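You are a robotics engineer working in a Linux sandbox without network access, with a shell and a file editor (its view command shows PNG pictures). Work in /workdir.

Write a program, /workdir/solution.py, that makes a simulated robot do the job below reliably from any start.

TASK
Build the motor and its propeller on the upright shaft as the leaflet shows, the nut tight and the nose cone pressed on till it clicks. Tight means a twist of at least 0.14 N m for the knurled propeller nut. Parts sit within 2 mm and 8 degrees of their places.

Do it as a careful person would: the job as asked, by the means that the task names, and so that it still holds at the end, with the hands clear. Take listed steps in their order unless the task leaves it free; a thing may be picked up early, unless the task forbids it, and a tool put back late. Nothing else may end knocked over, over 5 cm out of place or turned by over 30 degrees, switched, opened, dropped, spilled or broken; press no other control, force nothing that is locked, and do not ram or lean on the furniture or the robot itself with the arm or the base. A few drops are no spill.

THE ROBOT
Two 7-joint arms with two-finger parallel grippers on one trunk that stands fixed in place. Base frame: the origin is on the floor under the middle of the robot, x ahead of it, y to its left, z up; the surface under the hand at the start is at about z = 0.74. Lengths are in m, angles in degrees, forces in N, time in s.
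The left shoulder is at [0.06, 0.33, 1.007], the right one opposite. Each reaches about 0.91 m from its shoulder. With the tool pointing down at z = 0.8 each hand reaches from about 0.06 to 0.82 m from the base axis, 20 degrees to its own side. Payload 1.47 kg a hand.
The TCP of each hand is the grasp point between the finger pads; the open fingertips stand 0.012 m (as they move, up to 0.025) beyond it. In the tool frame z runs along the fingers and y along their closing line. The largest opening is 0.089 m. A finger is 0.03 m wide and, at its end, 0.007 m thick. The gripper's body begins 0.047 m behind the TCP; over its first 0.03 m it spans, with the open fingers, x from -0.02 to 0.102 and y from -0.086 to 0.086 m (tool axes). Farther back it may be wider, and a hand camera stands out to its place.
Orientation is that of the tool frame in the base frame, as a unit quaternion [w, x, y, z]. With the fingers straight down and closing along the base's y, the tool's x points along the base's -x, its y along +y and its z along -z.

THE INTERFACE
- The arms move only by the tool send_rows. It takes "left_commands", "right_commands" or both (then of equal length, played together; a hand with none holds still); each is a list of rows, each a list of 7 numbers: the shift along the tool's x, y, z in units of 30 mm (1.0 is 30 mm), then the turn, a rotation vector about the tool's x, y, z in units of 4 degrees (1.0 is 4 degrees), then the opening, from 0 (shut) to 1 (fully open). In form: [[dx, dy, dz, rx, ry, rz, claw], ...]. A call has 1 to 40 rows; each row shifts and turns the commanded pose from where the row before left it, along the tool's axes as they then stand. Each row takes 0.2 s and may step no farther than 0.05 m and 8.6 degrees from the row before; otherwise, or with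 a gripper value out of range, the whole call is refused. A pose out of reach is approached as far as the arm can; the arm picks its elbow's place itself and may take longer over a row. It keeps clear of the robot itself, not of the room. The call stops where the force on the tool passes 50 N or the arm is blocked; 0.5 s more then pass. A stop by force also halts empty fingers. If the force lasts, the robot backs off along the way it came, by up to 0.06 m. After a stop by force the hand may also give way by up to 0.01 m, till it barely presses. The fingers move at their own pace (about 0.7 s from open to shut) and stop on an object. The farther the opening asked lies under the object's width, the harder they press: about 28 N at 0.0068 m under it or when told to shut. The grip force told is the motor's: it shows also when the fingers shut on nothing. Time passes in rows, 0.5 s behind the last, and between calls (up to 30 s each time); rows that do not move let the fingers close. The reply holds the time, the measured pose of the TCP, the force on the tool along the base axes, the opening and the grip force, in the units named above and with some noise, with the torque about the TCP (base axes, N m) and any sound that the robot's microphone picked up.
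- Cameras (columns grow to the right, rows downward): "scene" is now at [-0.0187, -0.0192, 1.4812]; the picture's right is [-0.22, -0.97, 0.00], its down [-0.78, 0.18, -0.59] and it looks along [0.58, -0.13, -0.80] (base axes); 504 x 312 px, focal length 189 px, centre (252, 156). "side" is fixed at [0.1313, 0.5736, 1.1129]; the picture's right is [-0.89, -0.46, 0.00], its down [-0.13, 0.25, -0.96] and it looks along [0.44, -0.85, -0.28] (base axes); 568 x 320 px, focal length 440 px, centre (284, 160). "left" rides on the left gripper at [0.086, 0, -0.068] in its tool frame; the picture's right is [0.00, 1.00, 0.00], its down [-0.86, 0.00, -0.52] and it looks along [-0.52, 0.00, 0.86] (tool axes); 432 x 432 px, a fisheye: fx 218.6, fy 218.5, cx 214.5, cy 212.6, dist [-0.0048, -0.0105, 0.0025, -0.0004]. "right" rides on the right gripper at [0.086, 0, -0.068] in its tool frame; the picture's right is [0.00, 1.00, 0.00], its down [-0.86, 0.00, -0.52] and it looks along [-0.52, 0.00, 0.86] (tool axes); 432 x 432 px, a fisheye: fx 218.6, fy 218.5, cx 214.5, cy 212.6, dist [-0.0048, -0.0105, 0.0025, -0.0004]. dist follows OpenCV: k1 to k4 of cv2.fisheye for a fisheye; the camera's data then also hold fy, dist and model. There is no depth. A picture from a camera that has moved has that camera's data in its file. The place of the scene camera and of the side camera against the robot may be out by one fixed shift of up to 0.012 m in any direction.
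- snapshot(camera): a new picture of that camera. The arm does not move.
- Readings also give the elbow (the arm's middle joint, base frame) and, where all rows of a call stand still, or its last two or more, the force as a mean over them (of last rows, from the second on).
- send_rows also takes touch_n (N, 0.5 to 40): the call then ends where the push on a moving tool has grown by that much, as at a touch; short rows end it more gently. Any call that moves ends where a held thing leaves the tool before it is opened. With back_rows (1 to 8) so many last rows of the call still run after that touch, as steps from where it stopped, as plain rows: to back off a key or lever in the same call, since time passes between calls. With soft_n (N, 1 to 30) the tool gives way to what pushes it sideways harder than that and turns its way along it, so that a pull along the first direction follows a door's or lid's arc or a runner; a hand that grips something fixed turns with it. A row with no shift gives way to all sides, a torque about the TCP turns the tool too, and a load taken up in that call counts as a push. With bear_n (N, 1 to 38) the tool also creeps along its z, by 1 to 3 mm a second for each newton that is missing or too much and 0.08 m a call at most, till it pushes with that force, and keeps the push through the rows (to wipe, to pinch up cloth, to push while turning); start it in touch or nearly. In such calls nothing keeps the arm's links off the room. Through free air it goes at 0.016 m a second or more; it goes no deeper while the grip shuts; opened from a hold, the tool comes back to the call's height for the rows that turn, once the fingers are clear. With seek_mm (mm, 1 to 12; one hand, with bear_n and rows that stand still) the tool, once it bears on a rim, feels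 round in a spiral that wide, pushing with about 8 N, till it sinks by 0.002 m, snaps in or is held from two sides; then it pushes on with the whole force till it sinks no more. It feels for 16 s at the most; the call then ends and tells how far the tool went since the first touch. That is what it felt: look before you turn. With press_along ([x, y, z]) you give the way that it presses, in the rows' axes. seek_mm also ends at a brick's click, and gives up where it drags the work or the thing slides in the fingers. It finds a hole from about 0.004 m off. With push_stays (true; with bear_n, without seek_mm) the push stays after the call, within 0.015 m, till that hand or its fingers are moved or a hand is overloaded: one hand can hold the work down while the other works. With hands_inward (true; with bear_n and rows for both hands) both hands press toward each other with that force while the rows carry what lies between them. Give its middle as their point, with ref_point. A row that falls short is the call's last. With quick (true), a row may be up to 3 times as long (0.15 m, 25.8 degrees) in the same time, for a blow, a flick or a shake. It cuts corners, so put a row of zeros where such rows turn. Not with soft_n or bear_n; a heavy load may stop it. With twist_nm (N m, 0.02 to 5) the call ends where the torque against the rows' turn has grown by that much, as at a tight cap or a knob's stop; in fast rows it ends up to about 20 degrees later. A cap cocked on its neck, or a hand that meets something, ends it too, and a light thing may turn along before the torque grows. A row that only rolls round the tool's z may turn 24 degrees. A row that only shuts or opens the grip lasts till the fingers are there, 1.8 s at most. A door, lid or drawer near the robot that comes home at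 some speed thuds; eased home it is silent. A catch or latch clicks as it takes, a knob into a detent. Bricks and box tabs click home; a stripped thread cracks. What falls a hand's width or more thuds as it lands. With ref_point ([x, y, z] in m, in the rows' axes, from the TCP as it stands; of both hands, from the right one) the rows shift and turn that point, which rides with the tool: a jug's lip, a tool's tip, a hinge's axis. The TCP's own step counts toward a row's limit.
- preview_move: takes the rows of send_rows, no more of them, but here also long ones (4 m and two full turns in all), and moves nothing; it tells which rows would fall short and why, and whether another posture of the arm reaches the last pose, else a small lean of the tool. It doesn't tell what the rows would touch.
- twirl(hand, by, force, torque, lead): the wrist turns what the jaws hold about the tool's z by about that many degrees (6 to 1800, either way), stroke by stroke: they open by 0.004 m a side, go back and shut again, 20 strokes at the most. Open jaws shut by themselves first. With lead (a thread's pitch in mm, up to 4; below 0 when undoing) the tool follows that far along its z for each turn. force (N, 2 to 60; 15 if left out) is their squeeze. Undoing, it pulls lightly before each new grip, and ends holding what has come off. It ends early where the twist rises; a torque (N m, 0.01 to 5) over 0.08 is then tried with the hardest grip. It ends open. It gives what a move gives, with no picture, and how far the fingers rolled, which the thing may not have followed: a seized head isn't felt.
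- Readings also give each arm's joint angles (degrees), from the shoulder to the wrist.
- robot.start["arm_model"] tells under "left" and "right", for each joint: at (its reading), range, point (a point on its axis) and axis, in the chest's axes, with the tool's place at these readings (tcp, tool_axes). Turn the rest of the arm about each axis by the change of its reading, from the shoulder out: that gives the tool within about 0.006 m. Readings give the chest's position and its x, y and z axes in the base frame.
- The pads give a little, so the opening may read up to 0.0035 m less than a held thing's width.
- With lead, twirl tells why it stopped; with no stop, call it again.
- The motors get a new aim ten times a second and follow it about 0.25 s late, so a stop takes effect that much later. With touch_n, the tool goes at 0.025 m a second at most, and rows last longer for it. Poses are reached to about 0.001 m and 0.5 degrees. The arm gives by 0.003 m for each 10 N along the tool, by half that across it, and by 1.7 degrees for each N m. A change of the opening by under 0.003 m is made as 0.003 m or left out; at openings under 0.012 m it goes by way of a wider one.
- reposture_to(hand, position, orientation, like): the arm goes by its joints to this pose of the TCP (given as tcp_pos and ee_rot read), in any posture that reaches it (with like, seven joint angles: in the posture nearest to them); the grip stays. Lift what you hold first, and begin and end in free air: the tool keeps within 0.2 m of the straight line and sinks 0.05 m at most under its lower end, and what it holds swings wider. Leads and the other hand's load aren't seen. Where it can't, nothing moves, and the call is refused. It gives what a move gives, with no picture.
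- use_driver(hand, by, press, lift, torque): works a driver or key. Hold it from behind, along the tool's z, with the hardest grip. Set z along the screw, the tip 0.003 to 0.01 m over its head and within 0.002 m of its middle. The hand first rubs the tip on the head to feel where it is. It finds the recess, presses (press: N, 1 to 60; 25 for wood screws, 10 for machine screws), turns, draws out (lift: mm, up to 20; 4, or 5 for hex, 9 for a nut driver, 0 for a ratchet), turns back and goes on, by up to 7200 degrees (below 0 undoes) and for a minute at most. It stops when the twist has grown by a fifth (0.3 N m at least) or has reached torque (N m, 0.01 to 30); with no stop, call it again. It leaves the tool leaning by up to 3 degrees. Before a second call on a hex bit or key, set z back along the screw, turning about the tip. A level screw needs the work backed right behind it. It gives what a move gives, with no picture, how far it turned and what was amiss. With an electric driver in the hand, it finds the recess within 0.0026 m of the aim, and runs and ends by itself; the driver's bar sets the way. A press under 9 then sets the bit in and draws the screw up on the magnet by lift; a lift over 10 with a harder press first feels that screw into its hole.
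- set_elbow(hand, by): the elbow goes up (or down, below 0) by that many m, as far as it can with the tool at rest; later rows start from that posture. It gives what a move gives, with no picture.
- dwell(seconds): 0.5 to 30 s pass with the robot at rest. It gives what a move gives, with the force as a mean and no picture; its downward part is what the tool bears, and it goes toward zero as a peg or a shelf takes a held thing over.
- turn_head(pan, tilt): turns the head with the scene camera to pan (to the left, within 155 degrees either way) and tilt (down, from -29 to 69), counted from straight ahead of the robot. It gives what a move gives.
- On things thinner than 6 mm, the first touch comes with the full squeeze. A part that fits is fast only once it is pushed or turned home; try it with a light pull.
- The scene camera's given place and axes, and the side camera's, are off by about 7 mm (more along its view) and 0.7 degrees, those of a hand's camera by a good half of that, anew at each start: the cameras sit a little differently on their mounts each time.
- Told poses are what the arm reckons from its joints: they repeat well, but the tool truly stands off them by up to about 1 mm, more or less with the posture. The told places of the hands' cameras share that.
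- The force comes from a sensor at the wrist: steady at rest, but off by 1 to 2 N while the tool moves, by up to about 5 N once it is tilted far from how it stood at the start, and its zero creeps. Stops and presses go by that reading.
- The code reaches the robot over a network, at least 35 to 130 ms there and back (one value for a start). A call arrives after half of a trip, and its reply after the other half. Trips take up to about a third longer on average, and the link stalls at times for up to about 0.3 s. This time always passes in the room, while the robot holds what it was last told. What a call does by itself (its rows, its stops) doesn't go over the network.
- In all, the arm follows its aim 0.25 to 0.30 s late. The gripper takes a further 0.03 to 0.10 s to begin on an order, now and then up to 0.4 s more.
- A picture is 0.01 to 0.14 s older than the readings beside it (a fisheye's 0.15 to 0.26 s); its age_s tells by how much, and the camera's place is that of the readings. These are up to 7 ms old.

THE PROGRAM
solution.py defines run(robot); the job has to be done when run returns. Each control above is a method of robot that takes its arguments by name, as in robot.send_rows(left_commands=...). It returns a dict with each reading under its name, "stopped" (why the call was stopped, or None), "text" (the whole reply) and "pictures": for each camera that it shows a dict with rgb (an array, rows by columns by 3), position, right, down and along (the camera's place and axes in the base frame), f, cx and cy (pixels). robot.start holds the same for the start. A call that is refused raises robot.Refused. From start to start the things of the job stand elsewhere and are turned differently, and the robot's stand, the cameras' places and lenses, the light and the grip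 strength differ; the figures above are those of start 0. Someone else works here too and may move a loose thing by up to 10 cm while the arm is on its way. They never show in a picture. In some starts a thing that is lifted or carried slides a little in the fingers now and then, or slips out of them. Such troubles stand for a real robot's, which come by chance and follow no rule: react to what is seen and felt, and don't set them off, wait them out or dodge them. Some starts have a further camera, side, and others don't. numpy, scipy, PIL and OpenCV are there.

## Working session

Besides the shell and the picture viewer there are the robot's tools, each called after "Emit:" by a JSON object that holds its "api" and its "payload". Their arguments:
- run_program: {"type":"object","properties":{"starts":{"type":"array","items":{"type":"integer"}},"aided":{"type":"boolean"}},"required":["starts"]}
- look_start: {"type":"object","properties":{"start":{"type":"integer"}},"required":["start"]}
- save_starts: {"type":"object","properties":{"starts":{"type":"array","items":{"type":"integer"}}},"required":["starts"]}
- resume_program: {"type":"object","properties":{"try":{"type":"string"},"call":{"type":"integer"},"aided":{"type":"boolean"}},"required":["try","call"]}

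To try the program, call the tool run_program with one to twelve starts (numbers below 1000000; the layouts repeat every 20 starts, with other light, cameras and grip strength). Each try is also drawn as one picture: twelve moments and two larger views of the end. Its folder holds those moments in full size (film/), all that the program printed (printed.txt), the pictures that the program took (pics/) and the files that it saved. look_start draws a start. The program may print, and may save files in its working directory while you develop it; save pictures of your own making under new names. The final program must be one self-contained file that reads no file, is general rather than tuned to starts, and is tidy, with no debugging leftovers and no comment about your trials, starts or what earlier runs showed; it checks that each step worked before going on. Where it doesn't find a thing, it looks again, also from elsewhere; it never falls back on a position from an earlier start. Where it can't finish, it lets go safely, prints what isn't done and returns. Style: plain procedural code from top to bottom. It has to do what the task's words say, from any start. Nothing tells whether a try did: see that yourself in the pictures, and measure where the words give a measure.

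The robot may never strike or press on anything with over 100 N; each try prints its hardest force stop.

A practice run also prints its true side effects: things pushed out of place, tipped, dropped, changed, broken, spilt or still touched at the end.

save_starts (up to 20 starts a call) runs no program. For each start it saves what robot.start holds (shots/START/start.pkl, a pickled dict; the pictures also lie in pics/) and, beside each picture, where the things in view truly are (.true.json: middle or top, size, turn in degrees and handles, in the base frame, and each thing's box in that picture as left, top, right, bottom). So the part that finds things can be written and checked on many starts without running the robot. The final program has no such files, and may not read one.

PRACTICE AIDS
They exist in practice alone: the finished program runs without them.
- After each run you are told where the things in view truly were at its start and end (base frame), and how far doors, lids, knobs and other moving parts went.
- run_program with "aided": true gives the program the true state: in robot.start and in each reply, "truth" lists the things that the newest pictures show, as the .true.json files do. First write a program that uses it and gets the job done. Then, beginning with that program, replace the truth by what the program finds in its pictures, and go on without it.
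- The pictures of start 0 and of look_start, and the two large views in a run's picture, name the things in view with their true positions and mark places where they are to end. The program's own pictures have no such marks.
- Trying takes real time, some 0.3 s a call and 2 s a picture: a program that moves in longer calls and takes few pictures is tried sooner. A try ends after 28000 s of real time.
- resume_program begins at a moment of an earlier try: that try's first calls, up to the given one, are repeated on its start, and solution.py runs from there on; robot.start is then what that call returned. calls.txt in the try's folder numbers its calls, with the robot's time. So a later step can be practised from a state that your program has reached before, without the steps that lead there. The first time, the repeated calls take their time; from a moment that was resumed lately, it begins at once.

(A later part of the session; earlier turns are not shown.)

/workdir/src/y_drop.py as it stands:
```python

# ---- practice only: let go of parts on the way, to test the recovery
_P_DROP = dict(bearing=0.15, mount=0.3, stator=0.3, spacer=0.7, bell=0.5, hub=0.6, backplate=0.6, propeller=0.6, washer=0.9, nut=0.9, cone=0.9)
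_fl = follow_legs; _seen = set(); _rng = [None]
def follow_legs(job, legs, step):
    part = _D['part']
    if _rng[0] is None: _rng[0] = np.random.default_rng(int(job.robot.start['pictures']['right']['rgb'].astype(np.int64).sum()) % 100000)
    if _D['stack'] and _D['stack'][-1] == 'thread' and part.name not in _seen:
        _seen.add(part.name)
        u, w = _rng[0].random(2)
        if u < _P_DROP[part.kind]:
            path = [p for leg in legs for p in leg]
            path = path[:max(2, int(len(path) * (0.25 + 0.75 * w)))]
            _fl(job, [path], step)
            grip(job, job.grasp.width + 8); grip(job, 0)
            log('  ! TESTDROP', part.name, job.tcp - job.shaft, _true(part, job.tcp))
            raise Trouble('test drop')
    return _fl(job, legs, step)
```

```bash
cd /workdir && cat src/e_task.py
```

```text
# ---------------------------------------------------------------- getting to know the table

def survey(job):
    """Finds the board, calibrates the camera on it, and notes where the shaft, the leaflet and the parts are."""
    for x, y in ((440, 50), (440, 200), (360, -80)):
        untwist(job, at_height(job.shoulder + [x, y, 0], TABLE_Z + 260))
        overview = take_picture(job)
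        if find_board(job, overview):
            break
    else:
        raise Trouble("the kit's board was not found")
    job.grey = np.median(sample(overview, overview.rgb, (job.shaft + ring(45, DISC_Z, 90))[None])[0], axis=0)
    balance(overview, job.grey)

    views = [overview]
    low = PEG_Z + 80
    for x, y, z, yaw, tilt in ((-40, -360, TRAVEL_Z, 70, WORK_TILT), (30, -260, low, 70, WORK_TILT),
                               (30, -190, low, 90, 0), (30, -190, low, -90, 0), (0, -190, TRAVEL_Z, 0, 0),
                               (-130, 130, TRAVEL_Z, 90, WORK_TILT), (30, 150, TRAVEL_Z, 70, WORK_TILT),
                               (0, 0, TIP_Z + 35, WORK_YAW, WORK_TILT)):
        travel(job, from_board(job, x, y, z), job.board_yaw + yaw, tilt)
        views.append(take_picture(job))
    if not calibrate(job, views):
        raise Trouble("the camera could not be calibrated on the board")
    job.shaft = (job.shaft + centre_stand(job, views[-1])) / 2
    job.leaflet = find_leaflet(job, views[:2] + views[-2:])

    for part in job.parts:
        if part.peg:
            part.at, part.rot = from_board(job, *part.peg, PEG_Z), turn(z=job.board_yaw + 90)
            if not confirm(views, part):
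                part.at = None
    spot_others(job, views, None)


def spot_others(job, views, but):
    """Brings the places of the parts that are still to be built in up to date."""
    for part in sorted(job.parts, key=lambda p: -p.width):
        if part is not but and not part.done and (part.at is None or not confirm(views, part)):
            spot_part(job, views, part)


def look_round(job, part, point):
    """Looks at a place from three sides, for a small part from close by, and tells whether the part is about."""
    spread, z = (0.6, None) if reach_of(part) < 15 else (1, TRAVEL_Z)
    for _ in range(2):
        yaw = heading(point - job.shoulder) + 60
        views = [look_down(job, point + spread * turn(z=yaw) @ [x, y, 0], z, yaw)
                 for x, y in ((20, 110), (-130, 10), (0, -90))]
        spot_part(job, views, part, point)
        if part.at is None or np.linalg.norm(part.at - point) < 50:
            break
        point = part.at
    job.looked_at.append(point)
    return part.at is not None


def search(job, part):
    """Finds a part: where it was last seen, else on the board, close round the stand, or on the table."""
    if part.at is not None and look_round(job, part, part.at):
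        return
    for places, z in ((((-130, 210), (60, 170), (-150, -20), (90, -60), (-130, -270), (80, -320)), TRAVEL_Z),
                      (((70, -110), (120, 0), (70, 110), (-70, 110), (-120, 0), (-70, -110)), None),
                      (((0, -420), (-220, -350), (-220, -100), (0, 20), (-200, 180), (0, 260)), TRAVEL_Z + 80)):
        views = [look_down(job, from_board(job, x, y, 0), z) for x, y in places]
        spot_others(job, views, part)
        guesses = [(share - 0.2 * sum(np.linalg.norm(at - point) < 40 for point in job.looked_at), at)
                   for share, at, _ in likely_poses(job, views, part)]
        if any(look_round(job, part, at) for _, at in sorted(guesses, key=lambda guess: -guess[0])[:2]):
            return
    raise Trouble(f"the {part.name} was not found")


def check_stand(job):
    """Looks whether the stand has been pushed along the board, or the propeller turned on it."""
    job.claw = WIDEST
    travel(job, job.shaft + UP * TRAVEL_Z, job.board_yaw + WORK_YAW, WORK_TILT)
    view = take_picture(job, of_shaft=True)
    middle = centre_stand(job, view)
    if np.linalg.norm(middle - job.shaft) > 1.2:
        job.shaft = middle
    for propeller in filter(is_roof, job.parts):
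        windows = [cut_window(view, propeller, propeller.at)]
        propeller.rot = max((turn(z=yaw) for yaw in range(180)), key=partial(match, windows, propeller, propeller.at))


# ---------------------------------------------------------------- handling a part

def holding(job):
    return job.grasp is not None and job.opening > job.grasp.width - 5


def last_look(job, part):
    """Makes sure from close by that the part is still there, unless the hand or the propeller hides it."""
    view, planned = take_picture(job), part.at
    sight = unit(view.eye - planned)
    if not sees(view, middle_of(part)):
        return
    if not confirm([view], part) or np.linalg.norm(np.cross(part.at - planned, sight)) > 6:
        raise Trouble(f"the {part.name} is no longer where it was")
    if sight[2] < 0.75:
        part.at = planned
    elif tilt_of(part.rot) < 5:
        part.at = centre_upright(view, part, part.at)


def pick(job, part, grasp):
    """Grips a part and lifts it off; one that lies under the propeller is reached and drawn out from the side."""
    job.claw = WIDEST
    above = part_points(part, part.at, part.rot)[:, 2].max() + 42
    travel(job, at_height(grasp_tcp(part, grasp) + grasp.aside, max(above, TRAVEL_Z)), grasp.yaw, grasp.tilt)
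    job.claw = grasp.opening
    go(job, at_height(job.aim, above), settle=True)
    last_look(job, part)

    goal = grasp_tcp(part, grasp)
    way_in = [at_height(goal + grasp.aside, job.aim[2] - 6), goal + grasp.aside + 3 * UP, goal + 3 * UP,
              goal - UP * grasp.grounded]
    follow(job, [(at, job.yaw, job.tilt) for at in way_in], step=4, touch_n=5)
    reached = np.linalg.norm(job.tcp - goal) < 3.5
    if reached:
        grip(job, 0)
        if abs(job.opening - grasp.width + 1) < (2.2 if tilt_of(part.rot) < 5 else 6):
            grasp.held = (part.at - job.tcp) @ job.rot * [1, 0, 1]
            job.grasp = grasp
        else:
            grip(job, grasp.opening)
    lifted = job.aim + 4 * UP
    way_out = [lifted, at_height(goal + grasp.aside, lifted[2])] if grasp.aside.any() else [lifted + 11 * UP]
    follow(job, [(at, job.yaw, job.tilt) for at in way_out], step=5)
    if job.grasp is None:
        job.failed_yaws.append(grasp.yaw)
    if not holding(job):
        raise Trouble(f"the {part.name} was not gripped properly" if reached else f"the way to the {part.name} is blocked")


def set_down(job, part, tcp, yaw, tilt):
    carry(job, part, tcp + 20 * UP, yaw, tilt)
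    go(job, tcp - 6 * UP, step=3, touch_n=4)
    part.at = job.tcp + job.rot @ job.grasp.held
    grip(job, job.grasp.width + 10)
    job.grasp = None
    rise(job)


def rise(job):
    go(job, at_height(job.aim, max(job.aim[2], TRAVEL_Z)), step=30)


def check_hold(job, part):
    """Notes from a picture how the part sits between the fingers by now."""
    view, grasp = take_picture(job, of_shaft=True), job.grasp
    foot = centre_upright(view, part, job.tcp + job.rot @ grasp.held)
    grasp.held = (foot - job.tcp) @ job.rot
    if part.kind == "propeller":
        rot = fit([cut_window(view, part, foot)], part, foot, job.rot @ grasp.held_rot, 2 * np.eye(6)[5:], 30)[2]
        grasp.held_rot = job.rot.T @ rot


def foot_height(job):
    return job.tcp[2] + job.rot[2] @ job.grasp.held


def thread(job, part):
    """Brings the held part over the shaft and slides it down as far as the fingers can take it."""
    grasp = job.grasp
    yaw = threading_yaw(job, part, grasp)
    rot = tool_axes(yaw, grasp.tilt)
    over_tip = job.shaft + UP * (TIP_Z + 7) - rot @ grasp.held
    try:
        carry(job, part, over_tip, yaw, grasp.tilt)
    except Trouble:
        may_be_on_shaft = not holding(job) and np.linalg.norm((job.tcp - over_tip)[:2]) < 25
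        if not may_be_on_shaft:
            raise

    lowest = part.seat - 3
    if grasp.tilt < WORK_TILT:
        lowest = max(lowest, TIP_Z - PALM_ROOM + rot[2] @ grasp.held)
    caught = max(TIP_Z - part.height - 4, part.seat + 3)
    near_seat = min(caught, lowest + 17)
    for attempt in range(9):
        if not holding(job) or foot_height(job) < (near_seat if attempt < 4 else caught):
            break
        if foot_height(job) > caught or part.kind == "stator":
            check_hold(job, part)
        yaw = threading_yaw(job, part, grasp)
        to_foot = turn(z=yaw - job.yaw) @ job.rot @ grasp.held
        over = at_height(job.shaft - to_foot, job.tcp[2] + (-2 if attempt == 0 else 3))
        below = at_height(over, lowest - to_foot[2])
        follow(job, [(over, yaw, grasp.tilt)], step=2)
        follow(job, [(below, yaw, grasp.tilt)], step=4, touch_n=5)
        if holding(job) and attempt % 2 and foot_height(job) > near_seat:
            note(job, job.robot.send_rows(right_commands=[[0] * 7] * 5, bear_n=6, seek_mm=3,
                                          press_along=(-job.rot[2]).tolist()))
            adopt_pose(job, yaw)
    else:
        raise Trouble(f"the {part.name} did not go onto the shaft")
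    part.at, part.rot = job.shaft + UP * foot_height(job), turn(z=heading(job.rot @ grasp.held_rot[:, 0]))
    grip(job, part.width + 12)
    job.grasp = None


def feel_top(job, part, start, side=0, force=5):
    """Pushes a part down the shaft with the corners of the fingertips; returns how high over its seat it stands."""
    opening, tilt = max(9, part.width - 12), 35
    corner = tool_axes(job.yaw, tilt) @ [-15, 0, fingertip(opening)] + side * turn(z=job.yaw)[:, 0]
    seated = job.shaft + UP * (part.seat + part.height) - corner
    follow(job, [(seated + UP * start, job.yaw, tilt)], step=20)
    if job.claw != opening:
        grip(job, opening)
    go(job, seated - 7 * UP, step=2, touch_n=force)
    return job.tcp[2] - seated[2] if job.stopped else -np.inf


def leave_shaft(job, part):
    go(job, job.aim + 8 * UP)
    grip(job, part.width + 12)
    rise(job)


def seat(job, part):
    """Makes sure by touch that the part just let go sits on its seat."""
    over = feel_top(job, part, max(part.at[2] - part.seat, 0) + 9)
    for side, force in ((3, 6), (-3, 6), (0, 10), (3, 10), (-3, 10)):
        if over < 1.1:
            break
        if side == 0:
            leave_shaft(job, part)
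            check_stand(job)
        over = feel_top(job, part, over + 4, side, force)
    leave_shaft(job, part)
    if over < -min(3.5, 0.7 * part.height):
        raise Trouble(f"the {part.name} is not on the shaft")
    part.at = job.shaft + UP * part.seat
    return over < 2


def blade_yaw(job):
    """How the mounted propeller stands on the board: 90 is along it, as in the leaflet, and 0 across it."""
    return 45 + wrap(heading(next(filter(is_roof, job.parts)).rot[:, 0]) - job.board_yaw - 45, 180)


def swing_propeller(job, yaw):
    """Leads a blade of the mounted but still loose propeller round the shaft."""
    propeller = next(filter(is_roof, job.parts))
    yaws = job.board_yaw + np.linspace(blade_yaw(job), yaw, 19)
    arc = [(middle_of(propeller) + turn(z=yaw) @ [-70, 0, fingertip(BLADE_ROOM) - 8], yaw, 0) for yaw in yaws]
    job.claw = BLADE_ROOM + 30
    travel(job, arc[0][0] + 25 * UP, yaws[0], 0)
    if not follow(job, arc[:1], step=5, touch_n=5):
        raise Trouble("the fingers did not get round the propeller's blade")
    grip(job, BLADE_ROOM)
    follow(job, arc, touch_n=6)
    propeller.rot = turn(z=job.yaw)
    grip(job, BLADE_ROOM + 15)
    rise(job)


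def tighten(job, nut):
    """Runs the nut down its thread till the twist has risen, and checks that it has come down on the washer."""
    nut.seat -= NUT_TRAVEL
    yaw = job.board_yaw + WORK_YAW
    for _ in range(3):
        job.claw = nut.width + 15
        travel(job, job.shaft + UP * (TIP_Z + 30), yaw, 0)
        go(job, nut.at + UP * (2 + fingertip(nut.width)), step=5, touch_n=5)
        for _ in range(5):
            note(job, job.robot.twirl(hand="right", by=1500, force=20, torque=NUT_TORQUE, lead=NUT_PITCH))
            if job.stopped:
                break
        tight = "torque asked" in str(job.stopped)
        adopt_pose(job, yaw)
        untwist_over_shaft(job)
        nut.at = job.shaft + UP * (nut.seat + NUT_TRAVEL)
        if seat(job, nut) and tight:
            return True
    return False


def press_cone(job, cone):
    """Presses on the cone's tip with the shut fingers till it clicks."""
    rise(job)
    job.claw = 0
    touching = job.shaft + UP * (cone.seat + cone.height + fingertip(0))
    travel(job, touching + 15 * UP, job.yaw, 0)
    go(job, touching - 8 * UP, step=2, touch_n=4)
    if not job.stopped:
        raise Trouble("the nose cone is not on the shaft")
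    on_tip, clicked = job.tcp, False
    for _ in range(20):
        push = at_height(on_tip - job.tcp, -1.5)
        note(job, job.robot.send_rows(right_commands=[step_row(0, job.rot, push, job.rot, 0)]))
        job.aim = job.aim + push
        clicked = "snap" in job.heard or "click" in job.heard
        if clicked or job.force[2] > 36:
            break
    follow(job, [(on_tip, job.yaw, 0), (on_tip + 60 * UP, job.yaw, 0)])
    return clicked


def let_go(job, part):
    """Frees the hand after a mishap: what it still holds is set down on a free spot."""
    if holding(job):
        for tcp, yaw in plan_laydown(job, part, job.grasp, job.grasp.tilt)[:60:5]:
            if can_follow(job, route(job, tcp, yaw, job.grasp.tilt)):
                set_down(job, part, tcp, yaw, job.grasp.tilt)
                return
    if job.grasp is not None:
        part.at, job.looked_at = None, []
    job.grasp = None
    if job.claw == 0:
        grip(job, max(job.opening, part.width) + 8)
    rise(job)


def bring_within_reach(job, part):
    """Does one step toward having a part upright and free."""
    if plan := plan_turnover(job, part):
        grasp, tcp, yaw = plan
        pick(job, part, grasp)
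        set_down(job, part, tcp, yaw, grasp.end_tilt)
    elif part.kind in ("washer", "nut") and blade_yaw(job) > 20:
        swing_propeller(job, 0)
    elif stroke := plan_nudge(job, part):
        start, yaw, tilt = stroke[0]
        job.claw = 0
        travel(job, start + 50 * UP, yaw, tilt)
        follow(job, stroke, step=5, touch_n=4)
        rise(job)
    else:
        raise Trouble(f"the hand can't get at the {part.name}")


def drive_home(job, part):
    """Brings a part that is on the shaft into its place, and tells whether that worked."""
    if part.kind == "cone":
        return press_cone(job, part)
    if not seat(job, part):
        return False
    if part.kind in ("washer", "nut") and abs(blade_yaw(job) - 90) > 4:
        swing_propeller(job, 90)
    return part.kind != "nut" or tighten(job, part)


def build_in(job, part):
    """Fetches a part and fixes it on the shaft, trying again after a mishap."""
    on_peg = part.peg and part.at is not None and np.linalg.norm(part.at - from_board(job, *part.peg, PEG_Z)) < 4
    job.failed_yaws, job.looked_at = [], []
    problem = None
    for _ in range(10):
        try:
            if problem:
                let_go(job, part)
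                check_stand(job)
                problem = None
            if abs(job.joints[2]) > 35 or abs(job.joints[4]) > 90:
                untwist_over_shaft(job)
            if not on_peg:
                search(job, part)
            on_peg = False
            grasp = plan_pick(job, part) if tilt_of(part.rot) < 5 else None
            if grasp is None:
                bring_within_reach(job, part)
                continue
            pick(job, part, grasp)
            thread(job, part)
            part.done = drive_home(job, part)
            problem = Trouble(f"the {part.name} is on the shaft, but would not go home")
            break
        except Trouble as trouble:
            problem = trouble
    if not part.done:
        let_go(job, part)
        raise problem or Trouble(f"the {part.name} could not be stood upright")


def run(robot):
    start = robot.start
    shoulder = np.array(start["arm_model"]["right"]["point"][1]) @ start["chest axes"] + start["chest position"]
    job = SimpleNamespace(robot=robot, parts=list_parts(), shoulder=1000 * shoulder, mount=np.zeros(6),
                          grey=np.full(3, 100.0), leaflet=None, claw=WIDEST, grasp=None)
    try:
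        park_left_arm(job)
        survey(job)
        for part in job.parts:
            build_in(job, part)
    except (Trouble, robot.Refused) as trouble:
        print(f"Stopped: {trouble}. Not done: {', '.join(p.name for p in job.parts if not p.done)}.")
```

```bash
cd /workdir && cat src/c_plan.py
```

```text
# ---------------------------------------------------------------- planning

MAP_CORNER, MAP_STEP, MAP_SIZE = np.array([0, -900]), 2, (550, 750)
CLUTTER_Y, CLUTTER_Z = BOARD_Y[1] + 50, TABLE_Z + 50  # other people's things lie past the board's left end
WORK_YAW, WORK_TILT = 90, 25  # at this tilt the camera looks down and the shaft passes the gripper's body
TRAVEL_Z = TIP_Z + 58
BODY_SKIN = box_skins(BODY_BOXES, 14)


def is_roof(part):
    return part.kind == "propeller" and part.done


def height_map(job, without, blades=True):
    """The top of everything known on the table, but for one part and, if so told, the mounted propeller."""
    cells = lattice(*(MAP_CORNER[i] + MAP_STEP * np.arange(MAP_SIZE[i]) for i in (0, 1)), [0])[:, :, 0]
    heights = np.maximum(floor_height(job, cells), np.minimum(leaflet_height(job, cells), TABLE_Z + 380))
    heights = np.maximum(heights, CLUTTER_Z * (to_board(job, cells)[..., 1] > CLUTTER_Y)).astype(np.float32)
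    pieces = [job.shaft + ring(8, TIP_Z)] + peg_solids(job)
    for part in job.parts:
        if part.at is not None and part is not without and (blades or not is_roof(part)):
            pieces += [part.at + points @ part.rot.T for _, points in part.shape]
    for points in pieces:
        outline = cv2.convexHull(((points[:, :2] - MAP_CORNER) / MAP_STEP).round().astype(np.int32)[:, ::-1].copy())
        heights = np.maximum(heights, cv2.fillConvexPoly(np.zeros_like(heights), outline, points[:, 2].max()))
    return heights


def height_at(heights, points):
    cell = np.clip(((points[..., :2] - MAP_CORNER) / MAP_STEP).round().astype(int), 0, np.array(MAP_SIZE) - 1)
    return heights[cell[..., 0], cell[..., 1]]


def widened(heights, margin):
    size = 2 * round(margin / MAP_STEP) + 1
    return cv2.dilate(heights, cv2.getStructuringElement(cv2.MORPH_ELLIPSE, (size, size)))


def obstacle_maps(job, part, blades=True):
    heights = height_map(job, part, blades)
    return {margin: widened(heights, margin) for margin in (0, 2, 6, 16)}


def intrusion(heights, points, headroom=0):
    return max(0, (height_at(heights, points) + headroom - points[:, 2]).max())


def crowding(maps, fingers, tcp, rot):
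    """A cost for how close the gripper comes to other things; 100 or more where it would hit them."""
    fingers, body = tcp + fingers @ rot.T, tcp + BODY_SKIN @ rot.T
    return (100 * (intrusion(maps[0], fingers) + intrusion(maps[2], body, 2) > 0)
            + 6 * ramp(intrusion(maps[2], fingers), 0, 2) + 2 * ramp(intrusion(maps[6], fingers), 0, 4)
            + 6 * ramp(intrusion(maps[6], body, 8), 0, 4) + 2 * ramp(intrusion(maps[16], body, 16), 0, 8))


def way_past_blades(job, points, sideways):
    """How far these points have to shift before they can rise past the mounted propeller; None if they can't."""
    for roof in filter(is_roof, job.parts):
        for shift in range(0, 81, 8):
            x, y, z = ((points + shift * sideways - middle_of(roof)) @ roof.rot).T
            z = z[(abs(x) < 142) & (abs(y) < 17)]
            if np.any(abs(z) < 14):
                return None
            if np.all(z > 0):
                return shift * sideways
        return None
    return 0 * sideways


def stretch(job, tcp, rot):
    """How far the arm has to stretch from the shoulder to the wrist."""
    to_wrist = tcp - 247 * rot[:, 2] - job.shoulder
    return np.linalg.norm(to_wrist - 76 * unit(to_wrist - (to_wrist @ rot[:, 2]) * rot[:, 2]))


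def strain(job, tcp, yaw, tilt):
    """A cost for how awkward a pose is for the arm, which likes the camera turned somewhat to the left."""
    off, reach = yaw - heading(tcp - job.shoulder), stretch(job, tcp, tool_axes(yaw, tilt))
    sideways = max(0, abs(tilt - 15) - 20) * abs(np.sin(np.radians(off)))
    return (abs(off - 65) / 60 + 100 * (abs(off) > 150) + sideways / 6
            + max(0, reach - 600) ** 2 / 150 + min(max(0, 240 - reach) ** 2 / 300, 60))


def lean_in(yaw, rot):
    """The angle from the vertical to a part's axis, toward the side of yaw."""
    return np.degrees(np.arctan2(rot[:, 2] @ turn(z=yaw)[:, 0], rot[2, 2]))


def holds_on(part):
    """Where the pads can take a part: its width there, the lines of contact, the point at which they should end
    and how far they should reach past it, and a direction that they must close square to, all in its own frame."""
    low, high = part.band
    line = np.linspace(low, high, 9)[:, None] * UP
    if part.kind == "propeller":
        along = np.array([1, 0, 0])
        return [(width, line + r * along, r * along, 0, along) for width, r in ((part.width, 0), (19, 65), (19, -65))]
    if tilt_of(part.rot) < 45:
        return [(part.width, line, part.pad_end * UP, 0, UP)]
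    if part.kind == "mount":
        sides = [turn(z=45 + 90 * i)[:, 0] for i in range(4)]
        return [(54, 23 * side + np.linspace(0, 4, 9)[:, None] * UP, 23 * side + 2 * UP, 8, side) for side in sides]
    return [(part.width, line, line.mean(0), 6, UP)]


def list_grasps(job, part, holds, tilts):
    """All ways to take a part from where it lies, each with a cost."""
    maps, outline = obstacle_maps(job, part, blades=False), part_points(part, part.at, part.rot)
    azimuth = heading(part.at - job.shoulder)
    first_yaw = heading(part.rot[:, 2] if 5 < tilt_of(part.rot) < 175 else part.rot[:, 0])
    grasps = []
    for (width, line, point, bite, square), spare in product(holds, (16, 8)):
        fingers = box_skins(finger_boxes(width + spare), 6)
        shut_tips = box_skins(finger_boxes(width)[::4], 6)
        contact = part.at + line @ part.rot.T
        for yaw, tilt, pad_x in product(azimuth + wrap(first_yaw - azimuth + np.arange(0, 360, 15)), tilts, (0, -6, -11)):
            rot = tool_axes(yaw, tilt)
            skew = np.degrees(np.arcsin(np.clip(np.abs(rot[:, 1] @ part.rot @ np.c_[UP, square]).max(), 0, 1)))
            if skew > (5 if part.kind == "propeller" else 27):
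                continue
            tcp = part.at + part.rot @ point - rot @ [pad_x, 0, fingertip(width) - bite]
            raised = intrusion(maps[0], tcp + shut_tips @ rot.T, 0.7)
            tcp = tcp + UP * raised
            x, _, z = ((contact - tcp) @ rot).T
            overlap = np.ptp(line[:, 2]) * np.mean(ramp(np.minimum(15 - abs(x), fingertip(width) - z), 0, 3))
            aside = way_past_blades(job, np.vstack([outline, tcp + np.vstack([fingers, BODY_SKIN]) @ rot.T]),
                                    -np.sign(tilt - 1) * turn(z=yaw)[:, 0])
            if aside is None:
                continue
            cost = (8 / (overlap + 0.05) + abs(pad_x) / 15 + skew / 6 + 2 * (spare < 16) + np.linalg.norm(aside) / 20
                    + max(crowding(maps, fingers, tcp + s * aside, rot) for s in np.linspace(0, 1, 1 + 4 * aside.any()))
                    + strain(job, tcp + aside, yaw, tilt))
            if cost < 100:
                grasps.append(SimpleNamespace(cost=cost, yaw=yaw, tilt=tilt, width=width, opening=width + spare,
                                              aside=aside, grounded=raised > 0,
                                              held=(part.at - tcp) @ rot, held_rot=rot.T @ part.rot))
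    return grasps


def grasp_tcp(part, grasp):
    return part.at - tool_axes(grasp.yaw, grasp.tilt) @ grasp.held


def way_to(job, part, grasp):
    tcp = grasp_tcp(part, grasp)
    return route(job, tcp + grasp.aside, grasp.yaw, grasp.tilt) + [(tcp, grasp.yaw, grasp.tilt)]


def threading_yaw(job, part, grasp):
    """The hand's yaw at the shaft that lines up the mount's arms and the blades with the board, as in the leaflet."""
    yaw = job.board_yaw + WORK_YAW
    if part.kind in ("mount", "propeller"):
        yaw -= wrap(heading(tool_axes(0, grasp.tilt) @ grasp.held_rot[:, 0]), 90)
    return yaw


def plan_pick(job, part):
    """How to take an upright part so that it can go straight onto the shaft."""
    grasps = list_grasps(job, part, holds_on(part)[:1], (0, 12, WORK_TILT, 35))
    for grasp in grasps:
        grasp.cost += (abs(grasp.tilt - WORK_TILT) / 12 + abs(threading_yaw(job, part, grasp) - WORK_YAW) / 20
                       + 3 * sum(abs(wrap(grasp.yaw - yaw, 180)) < 25 for yaw in job.failed_yaws))
    for grasp in sorted(grasps, key=lambda g: g.cost)[:60:3]:
        if can_follow(job, way_to(job, part, grasp)):
            return grasp
    return None


def plan_laydown(job, part, grasp, tilt):
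    """Free, flat places to set a held part down with the hand at this tilt, as (tcp, yaw), the best first."""
    maps = obstacle_maps(job, part)
    spots = np.array([from_board(job, x, y, 0) for x in range(-195, 81, 25) for y in range(-390, 271, 30)])
    spots[:, 2] = floor_height(job, spots)
    room = min(reach_of(part), 40) + 22
    level = height_at(widened(maps[0], room), spots) <= spots[:, 2]
    level &= height_at(-widened(-maps[0], room), spots) >= spots[:, 2]
    fingers = box_skins(finger_boxes(grasp.width + 10), 6)
    places = []
    for spot, off in product(spots[level], range(-145, 146, 29)):
        yaw = heading(spot - job.shoulder) + off
        rot = tool_axes(yaw, tilt)
        points = part_points(part, rot @ grasp.held, rot @ grasp.held_rot)
        tcp = spot - [*points.mean(0)[:2], min(points[:, 2].min(), (fingers @ rot[2]).min() - 1)]
        cost = (crowding(maps, fingers, tcp, rot) + strain(job, tcp, yaw, tilt) + np.linalg.norm(spot - part.at) / 200
                + 3 * ramp(to_board(job, spot)[0], TABLE_X[0] + 170, TABLE_X[0] + 60))
        if cost < 100 and intrusion(maps[2], tcp + points) < 1:
            places.append((cost, tcp, yaw))
    return [place[1:] for place in sorted(places, key=lambda place: place[0])]


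def lowest_look(job, tcp, rot):
    """How low the TCP can come at this place with the open hand well clear of everything."""
    heights = np.maximum(widened(height_map(job, None), 20), BOARD_Z + 30)
    skin = np.vstack([BODY_SKIN, box_skins(finger_boxes(WIDEST), 8)])
    return intrusion(heights, at_height(tcp, 0) + skin @ rot.T, 25)


def lowest_heights(job, part, poses):
    """How low the TCP can stay along these poses with the hand and the part in it clear of everything."""
    heights = np.maximum(widened(height_map(job, part), 18), BOARD_Z + 30)
    skin = np.vstack([BODY_SKIN, box_skins(finger_boxes(job.grasp.width), 8),
                      part_points(part, job.grasp.held, job.grasp.held_rot)])
    needed = [intrusion(heights, at_height(pose, 0) + skin @ tool_axes(*pose[3:]).T, 12) for pose in poses]
    needed = np.minimum(maximum_filter1d(needed, 3), TRAVEL_Z + 30)
    return np.minimum(np.maximum.accumulate(needed), np.maximum.accumulate(needed[::-1])[::-1])


def plan_turnover(job, part):
    """How to take a part that is tilted, overturned or hemmed in, and where to set it down nearer to upright."""
    grasps = list_grasps(job, part, holds_on(part), (-35, -25, -12, 0, 12, 25, 35, 48, 60))
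    for grasp in grasps:
        lean = lean_in(grasp.yaw, part.rot)
        if abs(lean) > 150:
            side = 1 if grasp.tilt < 12 else -1
            lean = wrap(lean - side * LYING_TILT[part.kind])
        grasp.end_tilt = np.clip(grasp.tilt + lean, -35, 60)
        rot = tool_axes(0, grasp.end_tilt)
        lowest = part_points(part, rot @ grasp.held, rot @ grasp.held_rot)[:, 2].min()
        drop = lowest - min(rot[2] @ [x, 0, fingertip(grasp.width)] for x in (-15, 15))
        grasp.cost += (min(((grasp.tilt + lean - grasp.end_tilt) / 8) ** 2, 25) + max(drop, 0) / 3
                       + (abs(grasp.tilt - 15) + abs(grasp.end_tilt - 15)) / 40
                       + 3 * sum(abs(grasp.yaw - yaw) < 25 for yaw in job.failed_yaws))
    for grasp in sorted(grasps, key=lambda g: g.cost)[:60:3]:
        way_in = way_to(job, part, grasp)
        if can_follow(job, way_in):
            for tcp, yaw in plan_laydown(job, part, grasp, grasp.end_tilt)[:60:5]:
                if can_follow(job, way_in + route(job, tcp, yaw, grasp.end_tilt, way_in[-1])):
                    return grasp, tcp, yaw
    return None


def plan_nudge(job, part):
    """The two end poses of a stroke of the shut fingers that pushes a hemmed-in part toward the open."""
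    maps, outline, middle = obstacle_maps(job, part), part_points(part, part.at, part.rot), middle_of(part)
    fingers, bottom = box_skins(finger_boxes(0), 6), outline[:, 2].min()
    strokes = []
    for off, side, tilt in product(range(-60, 150, 15), range(0, 360, 90), (-25, 0, 25)):
        yaw = heading(middle - job.shoulder) + off
        way, rot = turn(z=yaw + side)[:, 0], tool_axes(yaw, tilt)
        tips = (fingers - fingertip(0) * UP) @ rot.T
        tips = tips[tips[:, 2] < tips[:, 2].min() + np.ptp(outline[:, 2])]
        behind = middle + way * (((outline - middle) @ way).min() - (tips @ way).max() - 4)
        start = at_height(behind, bottom + 1 - tips[:, 2].min()) - fingertip(0) * rot[:, 2]
        cost = (max(crowding(maps, fingers, start + s * way, rot) for s in range(0, 41, 10))
                + 100 * (intrusion(maps[0], outline + 15 * way) > intrusion(maps[0], outline - 3 * way))
                + intrusion(maps[16], outline + 36 * way) / 2 + strain(job, start, yaw, tilt) + abs(tilt) / 10
                + 3 * (side % 180 == 0) + 100 * (to_board(job, middle + 36 * way)[0] < TABLE_X[0] + 60))
        if cost < 100:
            strokes.append((cost, [(start, yaw, tilt), (start + 40 * way, yaw, tilt)]))
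    for _, stroke in sorted(strokes, key=lambda stroke: stroke[0])[:10]:
        if can_follow(job, route(job, *stroke[0]) + stroke):
            return stroke
    return None
```

```bash
cd /workdir && cat src/b_vision.py
```

```text
# ---------------------------------------------------------------- pictures

def project(view, points):
    """Pixels of base-frame points in the hand's fisheye."""
    d = (points - view.eye) @ view.axes
    off_axis = np.hypot(d[..., 0], d[..., 1]) + 1e-9
    angle = np.arctan2(off_axis, d[..., 2])
    lens = view.lens
    scale = angle * np.polyval([*lens["dist"][::-1], 1], angle * angle) / off_axis
    return d[..., :2] * scale[..., None] * [lens["f"], lens["fy"]] + [lens["cx"], lens["cy"]]


def sample(view, image, points, how=cv2.INTER_LINEAR):
    return cv2.remap(image, project(view, points).astype(np.float32), None, how)


def remount(view, mount):
    """Corrects the camera's told place by how it really sits on the hand."""
    told = np.array([view.lens[key] for key in ("right", "down", "along")]).T
    view.eye = 1000 * np.array(view.lens["position"]) + told @ mount[:3]
    view.axes = told @ turn(*mount[3:6])


def covered(view, solids):
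    """The pixels on which these convex things show."""
    mask = np.zeros(view.rgb.shape[:2], np.uint8)
    for points in solids:
        cv2.fillConvexPoly(mask, cv2.convexHull(project(view, points).round().astype(np.int32)), 1)
    return mask > 0


def make_view(job, picture, tcp, rot, opening, built_in):
    """A picture without the gripper and these built-in parts, and with bare pegs blended into the board."""
    view = SimpleNamespace(lens=picture, rgb=picture["rgb"].astype(np.float32))
    remount(view, job.mount)
    in_the_way = [tcp + lattice(*box).reshape(-1, 3) @ rot.T for box in finger_boxes(opening)]
    in_the_way += [part.at + points @ part.rot.T for part in built_in for _, points in part.shape]
    row, column = np.indices(view.rgb.shape[:2])
    view.clear = (np.hypot(column - picture["cx"], row - picture["cy"]) < picture["f"]) & ~covered(view, in_the_way)
    view.clear &= row < project(view, tcp + rot @ [26, 0, -47])[1] - 9
    balance(view, job.grey)
    if job.leaflet:
        pegs = covered(view, peg_solids(job, margin=3))
        view.tone[pegs, :3] *= 1 - likeness(view.tone[pegs])["wood"][:, None]
    return view


def balance(view, grey):
    """Gives each pixel a tone: brightness against its surroundings, two colour ratios, and 1 if it shows the room."""
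    red, green, blue = np.moveaxis(np.log(cv2.GaussianBlur(view.rgb, None, 0.7) / grey + 0.1), -1, 0)
    light = (red + green + blue) / 3
    filled = np.where(view.clear, light, np.median(light[view.clear]))
    around = cv2.medianBlur(np.clip(60 * filled + 150, 0, 255).astype(np.uint8), 121) / 60 - 2.5
    light -= np.maximum(around, -0.45)
    view.tone = np.dstack([light, red - green, (red + green) / 2 - blue, view.clear]).astype(np.float32)


def likeness(tone):
    """How well each pixel matches each of the kit's colours, from 0 to 1."""
    light, a, b, _ = np.moveaxis(tone, -1, 0)
    hue, strength = np.degrees(np.arctan2(b, a)), np.hypot(a, b)

    def hued(middle, spread, least):
        return ramp(abs(hue - middle), spread + 3, spread - 3) * ramp(strength, 0.6 * least, 1.4 * least)

    pale = ramp(strength, 0.45, 0.3)
    neutral = ramp(strength, 0.2, 0.08)
    dark = ramp(light, -0.3, -0.6) * pale
    seal = ramp(a - 0.52 * b, 0.015, 0.045) * ramp(b, 0.05, -0.05) * ramp(light - 1.5 * b, -0.15, 0.1)
    white = ramp(light, 0.1, 0.35) * ramp(strength, 0.25, 0.15)
    return {"red": hued(33, 11, 0.35), "orange": hued(47, 11, 0.4), "copper": hued(53, 14, 0.22),
            "wood": hued(60, 9, 0.1), "brass": hued(77, 20, 0.2), "green": hued(104, 14, 0.6),
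            "blue": hued(-124, 15, 0.6), "white": white, "seal": seal, "steel": np.maximum(white, seal),
            "iron": np.maximum(dark, 0.7 * neutral),
            "black": np.maximum(dark, neutral * ramp(light, 0.3, 0.1)),
            "ground": ramp(abs(light), 0.5, 0.25) * pale}


def sees(view, point):
    return sample(view, view.tone, (point + ring(10, 0))[None])[..., 3].mean() > 0.7


def centre_rims(view, guess, radii, span):
    """The centre, at the height of the guess, of level circles with these radii whose edges show near it."""
    pixel = np.linalg.norm(guess - view.eye) / view.lens["f"]
    rim = np.vstack([ring(r, 0, 72) for r in radii])
    outward, weight = unit(rim), np.sqrt(np.repeat(radii, 72))
    opponent = np.array([[0.33, 0.33, 0.33], [1, -1, 0], [0.6, 0.6, -1.2]]).T

    def best(trials, reach):
        points = guess + trials[:, None] * [1, 1, 0] + rim * (1 + trials[:, 2, None, None] / radii[0])
        outer, inner = (sample(view, view.rgb, points + s * reach * outward, cv2.INTER_CUBIC) for s in (1, -1))
        return trials[np.argmax(np.log1p(np.linalg.norm((outer - inner) @ opponent, axis=-1) / 10) @ weight)]

    shifts = np.arange(-span, span, 0.8 * pixel)
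    found = best(lattice(shifts, shifts, [0]).reshape(-1, 3), 1.2 * pixel)
    for step in (0.4, 0.15, 0.05):
        found = best(found + step * pixel * lattice(*[range(-2, 3)] * 3).reshape(-1, 3), 0.7 * pixel)
    return guess + found * [1, 1, 0]


# ---------------------------------------------------------------- matching a part's shape to pictures

WINDOW = 128


def cut_window(view, part, centre):
    """An undistorted cut-out round a point, with what each pixel scores if a given piece of the part covers it."""
    along = unit(centre - view.eye)
    right = unit(np.cross(view.axes[:, 1], along))
    axes = np.array([right, np.cross(along, right), along]).T
    half = reach_of(part) + 20
    steps = np.linspace(-half, half, WINDOW)
    tone = sample(view, view.tone, centre + lattice(steps, steps, [0])[:, :, 0].swapaxes(0, 1) @ axes.T)
    like, pixel = likeness(tone), steps[1] - steps[0]
    wrong = 0.3 + 0.7 * like["ground"]
    score = {colour: match - (1 - match) * wrong for colour, match in like.items()}
    dip = cv2.morphologyEx(tone[..., 0], cv2.MORPH_BLACKHAT, np.ones((int(10 / pixel) | 1,) * 2))
    score["hole"], score[None] = 6 * ramp(dip, 0.1, 0.6), 0 * wrong
    scores = [score[None], -like[part.shape[0][0]]] + [score[colour] for colour, _ in part.shape]
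    return SimpleNamespace(eye=view.eye, axes=axes, focal=np.linalg.norm(centre - view.eye) / pixel, area=pixel ** 2,
                           scores=(np.array(scores) * tone[..., 3]).reshape(len(scores), -1),
                           clear=tone[..., 3].ravel())


def draw(window, part, at, rot):
    """Labels each pixel of a window: 0 is away from the part, 1 its fringe, 2 and up are its pieces."""
    outlines = []
    for _, points in part.shape:
        d = (at - window.eye + points @ rot.T) @ window.axes
        pixels = d[:, :2] / d[:, 2:] * window.focal + (WINDOW - 1) / 2
        outlines.append(cv2.convexHull((16 * pixels).astype(np.int32)))
    eye_height = (window.eye - at) @ rot[:, 2]
    labels = np.zeros((WINDOW, WINDOW), np.uint8)
    for i in np.argsort([-abs((points[0, 2] + points[-1, 2]) / 2 - eye_height) for _, points in part.shape]):
        cv2.fillConvexPoly(labels, outlines[i], int(i) + 2, shift=4)
    if part.kind == "bell":  # its red top also shows through its mouth
        top = cv2.fillConvexPoly(np.zeros_like(labels), outlines[0], 1, shift=4)
        labels[(labels == 4) & (top > 0)] = 2
    return np.maximum(labels, cv2.dilate(labels, np.ones((9, 9), np.uint8)) > 0).ravel()


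def match(windows, part, at, rot):
    """The area that the part explains in this pose, less the area that speaks against it."""
    pixels = np.arange(WINDOW * WINDOW)
    return sum(w.scores[draw(w, part, at, rot), pixels].sum() * w.area for w in windows)


def match_share(windows, part, at, rot):
    """From -1 to 1: how well the part matches as a whole, and in its telling colour."""
    labels = [draw(w, part, at, rot) for w in windows]
    scores = np.concatenate([w.scores[label, np.arange(label.size)] for w, label in zip(windows, labels)])
    clear, labels = np.concatenate([w.clear for w in windows]), np.concatenate(labels)
    colours = [None, None] + [colour for colour, _ in part.shape]
    solid = np.array([colour not in (None, "hole") for colour in colours])[labels]
    telling = np.array([colour == colours[2] for colour in colours])[labels]
    return min(scores[solid | (labels == 1)].sum() / (clear[solid].sum() + 1),
               scores[telling | (labels == 1)].sum() / (clear[telling].sum() + 100) + 0.3)


def fit(windows, part, at, rot, moves, effort, sunk=lambda at, rot: 0):
    """Improves a pose by the given moves (rows of a shift and a turn about the part's middle)."""
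    middle = UP * part.height / 2

    def posed(amounts):
        move = amounts @ moves
        new = turn(*move[3:]) @ rot
        return at + rot @ middle + move[:3] - new @ middle, new

    def cost(amounts):
        return len(windows) * part.width * sunk(*posed(amounts)) - match(windows, part, *posed(amounts))

    n = len(moves)
    simplex = np.vstack([np.zeros(n), np.eye(n)])
    result = minimize(cost, simplex[0], method="Nelder-Mead", bounds=[(-8, 8)] * n,
                      options=dict(initial_simplex=simplex, maxfev=effort * n, xatol=0.02, fatol=np.inf))
    return (-result.fun, *posed(result.x))


def resting_turns(part):
    """The ways in which a part can lie on a flat surface."""
    yaws = {"mount": (0, 30, 60), "propeller": range(0, 360, 10)}.get(part.kind, (0,))
    turns = [turn(z=yaw) for yaw in yaws]
    if part.kind in ("mount", "bell"):
        turns += [turn(z=yaw) @ turn(y=180) for yaw in yaws]
    if part.kind != "propeller":
        turns += [turn(z=yaw) @ turn(y=LYING_TILT[part.kind]) @ turn(z=45) for yaw in range(0, 360, 45)]
    return turns


def may_lean(job, heights, part, at, rot):
    """Whether there is an edge or another thing under the part that it could be leaning on."""
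    return np.ptp(height_at(heights, part_points(part, at, rot)[:, None] + ring(6, 0, 6))) > 3


def fit_anyhow(job, heights, views, part, spot):
    """The best pose of a part whose telling colour shows at this spot, and the share of it that matches."""
    views = sorted((v for v in views if sees(v, spot)), key=lambda v: np.linalg.norm(v.eye - spot))[:4]
    if len(views) < 2:
        return -1, spot, np.eye(3)
    moves = np.diag([4, 4, 4, 12, 12, 4 if part.kind == "propeller" else 12])
    windows = [cut_window(v, part, spot) for v in views]
    trials = []
    for rot in resting_turns(part):
        at = spot - rot @ part.shape[0][1].mean(0)
        at -= UP * gap_under(job, part, at, rot)
        trials.append(fit(windows, part, at, rot, moves[[0, 1, 5]], 10))

    def sunk(at, rot):
        return max(0, -2 - gap_under(job, part, at, rot))

    results = []
    for _, at, rot in sorted(trials, key=lambda t: -t[0])[:3] + trials[:1]:
        windows = [cut_window(v, part, at + rot[:, 2] * part.height / 2) for v in views]
        score, at, rot = fit(windows, part, at, rot, moves[[0, 1, 2, 5]], 25, sunk)
        if part.kind != "propeller" and may_lean(job, heights, part, at, rot):
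            free = fit(windows, part, at, rot, moves, 40, sunk)
            free = fit(windows, part, *free[1:], -0.5 * moves, 40, sunk)
            if tilt_of(rot.T @ free[2]) > 7 and free[0] > 1.03 * score:
                score, at, rot = free[0] / 1.03, free[1], free[2]
        results.append((score, match_share(windows, part, at, rot), at, rot))
    _, share, at, rot = max(results, key=lambda r: r[0])
    if rot[2, 2] < 0 and part.kind not in ONE_WAY_UP:
        at, rot = at + rot[:, 2] * part.height, rot @ turn(x=180)
    floor = min(floor_height(job, part_points(part, at, rot)), key=lambda z: abs(z - at[2]))
    if tilt_of(rot) < 1 and abs(at[2] - floor) < 5:
        at[2] = floor
    return share, at, rot


# ---------------------------------------------------------------- finding things

def find_board(job, view):
    """Finds the blue board with the grey disc on it, and takes the disc's colour as neutral."""
    step, centre = 3, view.eye * [1, 1, 0]
    span = np.arange(-540, 541, step)
    points = centre + lattice(span, span, [BOARD_Z + 4])[:, :, 0]
    tone = sample(view, view.tone, points)
    blue = (ramp(tone[..., 2] - np.median(view.tone[view.clear, 2]), -0.05, -0.17) - 0.5) * tone[..., 3]
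    around = lattice(span, span, [0])[60:-60, 60:-60, 0]
    best = (-1,)
    for yaw in range(-30, 31, 2):
        floor = floor_height(SimpleNamespace(shaft=0 * UP, board_yaw=yaw), around)
        board = (floor == BOARD_Z).astype(np.float32)
        pattern = 2 * board - cv2.dilate((floor > TABLE_Z).astype(np.float32), np.ones((15, 15)))
        response = cv2.filter2D(blue.astype(np.float32), -1, pattern, borderType=cv2.BORDER_CONSTANT)
        best = max(best, (2 * response.max() / np.abs(pattern).sum(), yaw, response.argmax()))
    job.shaft, job.board_yaw = points.reshape(-1, 3)[best[2]] * [1, 1, 0], best[1]
    return best[0] > 0.5


def calibrate(job, views):
    """Works out how the camera sits on the hand, from the parts on their pegs as seen from several sides."""
    marks = [p for p in job.parts if p.peg and p.kind not in ("propeller", "spacer")]
    start, start_yaw = job.shaft, job.board_yaw

    def apply(x):
        job.mount, job.shaft, job.board_yaw = x[:6], start + [*x[6:8], 0], start_yaw + x[8]
        for view in views:
            remount(view, job.mount)

    def top(part):
        return from_board(job, *part.peg, PEG_Z + part.height)

    def ray(view, point):
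        return unit(point - view.eye) @ view.axes * view.lens["f"]

    def errors(x):
        apply(x)
        return np.concatenate([ray(view, top(part)) - seen for view, part, seen in sightings]
                              + [0.02 * x[:3], 0.1 * x[3:6]])

    x = np.zeros(9)
    for span, tolerance in ((16, 1.0), (4, 0.4)):
        sightings = [(view, part, ray(view, centre_rims(view, top(part), [part.width / 2, 3.3], span)))
                     for view in views for part in marks
                     if sees(view, top(part)) and unit(view.eye - top(part))[2] > 0.7]
        result = least_squares(errors, x, loss="soft_l1", f_scale=tolerance)
        x = result.x
        apply(x)
    return len(sightings) >= 10 and np.median(np.abs(result.fun)) < 0.5


def centre_stand(job, view):
    """The middle of the stand's disc, from its edge against the blue in a picture from right above."""
    outward, radii = ring(1, 0, 120), np.arange(DISC_RADIUS - 8, DISC_RADIUS + 8, 0.2)
    warmth = sample(view, view.tone, job.shaft + UP * DISC_Z + radii[:, None, None] * outward)[..., 2]
    inner, outer = warmth[:15].mean(0), warmth[-15:].mean(0)
    edge = radii[0] + 0.2 * ramp(warmth, 0.8 * outer + 0.2 * inner, 0.2 * outer + 0.8 * inner + 1e-6).sum(0)
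    good = inner - outer > 0.7 * np.median(inner - outer)
    x = least_squares(lambda x: (outward[:, :2] @ x[:2] + x[2] - edge)[good], [0, 0, DISC_RADIUS],
                      loss="soft_l1", f_scale=0.3).x
    return job.shaft + [x[0], x[1], 0]


LEAFLET_LEAN, LEAFLET_WIDTH = 27, 420


def find_leaflet(job, views):
    """The leaflet's lower edge as (middle, yaw): the leaning plane on which the pictures show the same print."""
    across, rise = np.arange(-450, 451, 6), np.arange(6, 150, 6)
    sheet = lattice([0], across, rise)[0] @ turn(y=LEAFLET_LEAN).T
    prints = [(cv2.GaussianBlur(v.tone[..., 0], None, 1.5) - cv2.GaussianBlur(v.tone[..., 0], None, 5))
              * cv2.erode(v.tone[..., 3], np.ones((15, 15))) for v in views]
    best = (-np.inf,)
    for distance in range(BOARD_X[1], BOARD_X[1] + 160, 4):
        for yaw in job.board_yaw + np.arange(-24, 25, 2):
            origin = from_board(job, distance, 0, TABLE_Z)
            points = origin + sheet @ turn(z=yaw).T
            seen = np.clip([sample(v, p, points) for v, p in zip(views, prints)], -0.1, 0.1)
            agreement = ((seen.sum(0) ** 2 - (seen ** 2).sum(0)) / ((seen != 0).sum(0) + 1) ** 2).sum(1)
            if agreement.sum() > best[0]:
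                best = (agreement.sum(), origin, yaw, agreement)
    _, origin, yaw, agreement = best
    spanned = np.convolve(agreement, np.ones(LEAFLET_WIDTH // 6), "same")
    return origin + turn(z=yaw)[:, 1] * across[spanned > 0.99 * spanned.max()].mean(), yaw


def leaflet_height(job, points):
    middle, yaw = job.leaflet
    x, y, _ = np.moveaxis((points - middle) @ turn(z=yaw), -1, 0)
    return TABLE_Z + np.where(abs(y) < LEAFLET_WIDTH / 2 + 25, x / np.tan(np.radians(LEAFLET_LEAN)), 0)


def colour_spots(job, views, part, near):
    """Places on the board and the table where the part's telling colour shows, the likeliest first."""
    step = 3
    points = lattice(np.arange(*TABLE_X, step), np.arange(*TABLE_Y, step), [0])[:, :, 0]
    points = job.shaft + points @ turn(z=job.board_yaw).T
    points[..., 2] = floor_height(job, points) + part.height / 2
    tones = np.array([sample(view, view.tone, points) for view in views])
    weights = tones[..., 3] * [unit(view.eye - points)[..., 2] ** 6 for view in views] + 1e-9
    free = (leaflet_height(job, points) <= TABLE_Z + 5) & (tones[..., 3].sum(0) >= 2)
    free &= np.linalg.norm((points - job.shaft)[..., :2], axis=-1) > 30
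    share = (np.average(likeness(tones)[part.shape[0][0]], 0, weights) * free).astype(np.float32)
    blur = 0.35 * part.width / step
    peaks = (cv2.GaussianBlur(share, None, blur) - cv2.GaussianBlur(share, None, 2.5 * blur)) * free
    if near is not None:
        peaks[np.linalg.norm((points - near)[..., :2], axis=-1) > reach_of(part) + 120] = 0
    for other in job.parts:
        if other is not part and other.at is not None:
            peaks[np.linalg.norm((points - other.at)[..., :2], axis=-1) < other.width / 2 + 3] = 0
    spots = []
    while len(spots) < 8 and peaks.max() > 0.04:
        spots.append(points.reshape(-1, 3)[peaks.argmax()])
        peaks[np.linalg.norm(points - spots[-1], axis=-1) < 0.5 * part.width + 15] = 0
    return spots


def can_lie(job, heights, part, at, rot):
    """Whether a part in this pose would be on the kit's table, borne by something and not inside another part."""
    points, middle = part_points(part, at, rot), at + rot[:, 2] * part.height / 2
    return (to_board(job, at)[1] < TABLE_Y[1] and gap_under(job, part, at, rot) > -8
            and np.min(points[:, 2] - height_at(heights, points)) < 8
            and all(np.linalg.norm(middle - middle_of(p)) > 14 for p in job.parts if p is not part and p.at is not None))


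def likely_poses(job, views, part, near=None):
    """Poses in which the part may be showing in these pictures, as (share, at, rot), the best match first."""
    heights, found = height_map(job, part, blades=False), []
    for spot in colour_spots(job, views, part, near):
        share, at, rot = fit_anyhow(job, heights, views, part, spot)
        if share > -0.3 and can_lie(job, heights, part, at, rot):
            found.append((share, at, rot))
            if share > 0.7:
                break
    return sorted(found, key=lambda pose: -pose[0])


def spot_part(job, views, part, near=None):
    """Looks for a part in these pictures and notes its pose; its place is None if it does not show."""
    part.at, part.rot = None, np.eye(3)
    for share, at, rot in likely_poses(job, views, part, near)[:1]:
        if share > (0.58 if part.shape[0][0] == "white" else 0.3):
            part.at, part.rot = at, rot


def confirm(views, part):
    """Centres a part where it is expected, and tells whether it really is there."""
    middle = middle_of(part)
    views = sorted((v for v in views if sees(v, middle)), key=lambda v: np.linalg.norm(v.eye - middle))[:2]
    windows = [cut_window(v, part, middle) for v in views]
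    if not windows:
        return False
    _, at, rot = fit(windows, part, part.at, part.rot, np.diag([2, 2, 0, 0, 0, 2])[[0, 1, 5]], 30)
    if match_share(windows, part, at, rot) < 0.2:
        return False
    part.at, part.rot = at, rot
    return True


def centre_upright(view, part, foot):
    """Where exactly an upright part has its foot, from a close picture."""
    if part.kind in ("stator", "cone"):
        window = cut_window(view, part, foot + UP * part.height / 2)
        return fit([window], part, foot, np.eye(3), 2 * np.eye(6)[:2], 40)[1]
    radii = [part.width / 2, 8.2 if part.kind == "mount" else 3.3]
    return centre_rims(view, foot + UP * part.height, radii, 5) - UP * part.height
```

```bash
cd /workdir && ./mk.sh src/z_dev.py src/y_drop.py && cat sd.py && cat lg.sh sm.sh
```

```text
1513 solution.py
# one line per part that had trouble
import sys,re,glob,itertools
for d in sorted(glob.glob(f'runs/{sys.argv[1]}_start{sys.argv[2] if len(sys.argv)>2 else "*"}')):
    print('##',d[5:],open(d+'/printed.txt').read().strip()[:70])
    for sec in open(d+'/log.txt').read().split('\n== ')[1:]:
        L=sec.split('\n');ev=[];ns=[l.split()[0] for l in L if l[:1].isdigit()];want=False
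        for l in L:
            if 'TESTDROP' in l: ev.append('DROP');want=True
            elif 'left the tool' in l and l[0].isdigit(): ev.append('SLIP@'+l.split()[1]);want=True
            elif want and l[:1].isdigit() and ' search ' in l and ' T[' in l: ev.append(re.sub(' +',' ',re.search(r'T\[[^]]*\]/\d+',l)[0]));want=False
            elif 'TROUBLE' in l and not any(k in l for k in('test drop','build_in','left the tool')): ev.append(l.split()[2]+':'+' '.join(l.split()[-3:]))
            elif '* plan_turnover' in l: ev.append('noplan' if 'None' in l else 'turn')
            elif 'seat False' in l or 'Error' in l or 'REFUSED' in l and 'preview' not in l: ev.append(l.strip()[:80])
            elif ' swing_propeller ' in l: ev.append('swing')
        ev=[k+(f'x{n}' if n>1 and k!='swing' else '') for k,n in ((k,len(list(g))) for k,g in itertools.groupby(ev))]
        if ev: print('  ',L[0],f'{ns[0]}-{ns[-1]}',', '.join(ev)[:260])
#!/bin/bash
# lg.sh RUN_START from to : log lines between call numbers
awk -v a=$2 -v b=$3 '{ if ($1 ~ /^[0-9]+$/) n=$1; if (n>=a && n<=b) print }' /workdir/runs/$1/log.txt | grep -v -E 'snapshot|preview' | sed 's/J \[[^]]*\] E\[[^]]*\]//; s/cpu .*//; s/  */ /g; s/stopped in row/row/' | cut -c1-${4:-150}
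#!/bin/bash
# short summary of a run
for d in /workdir/runs/$1_start*; do echo "#### $(basename $d) $(tail -1 $d/printed.txt | cut -c1-120)"; grep -v preview $d/log.txt | grep -E 'TROUBLE|Traceback|Error|left the tool|REFUSED|plan_turnover|seat False|thud' | sed 's/F \[[^]]*\]//; s/J \[[^]]*\] E\[[^]]*\]//' | cut -c1-${2:-170} | head -${3:-14}; done
```

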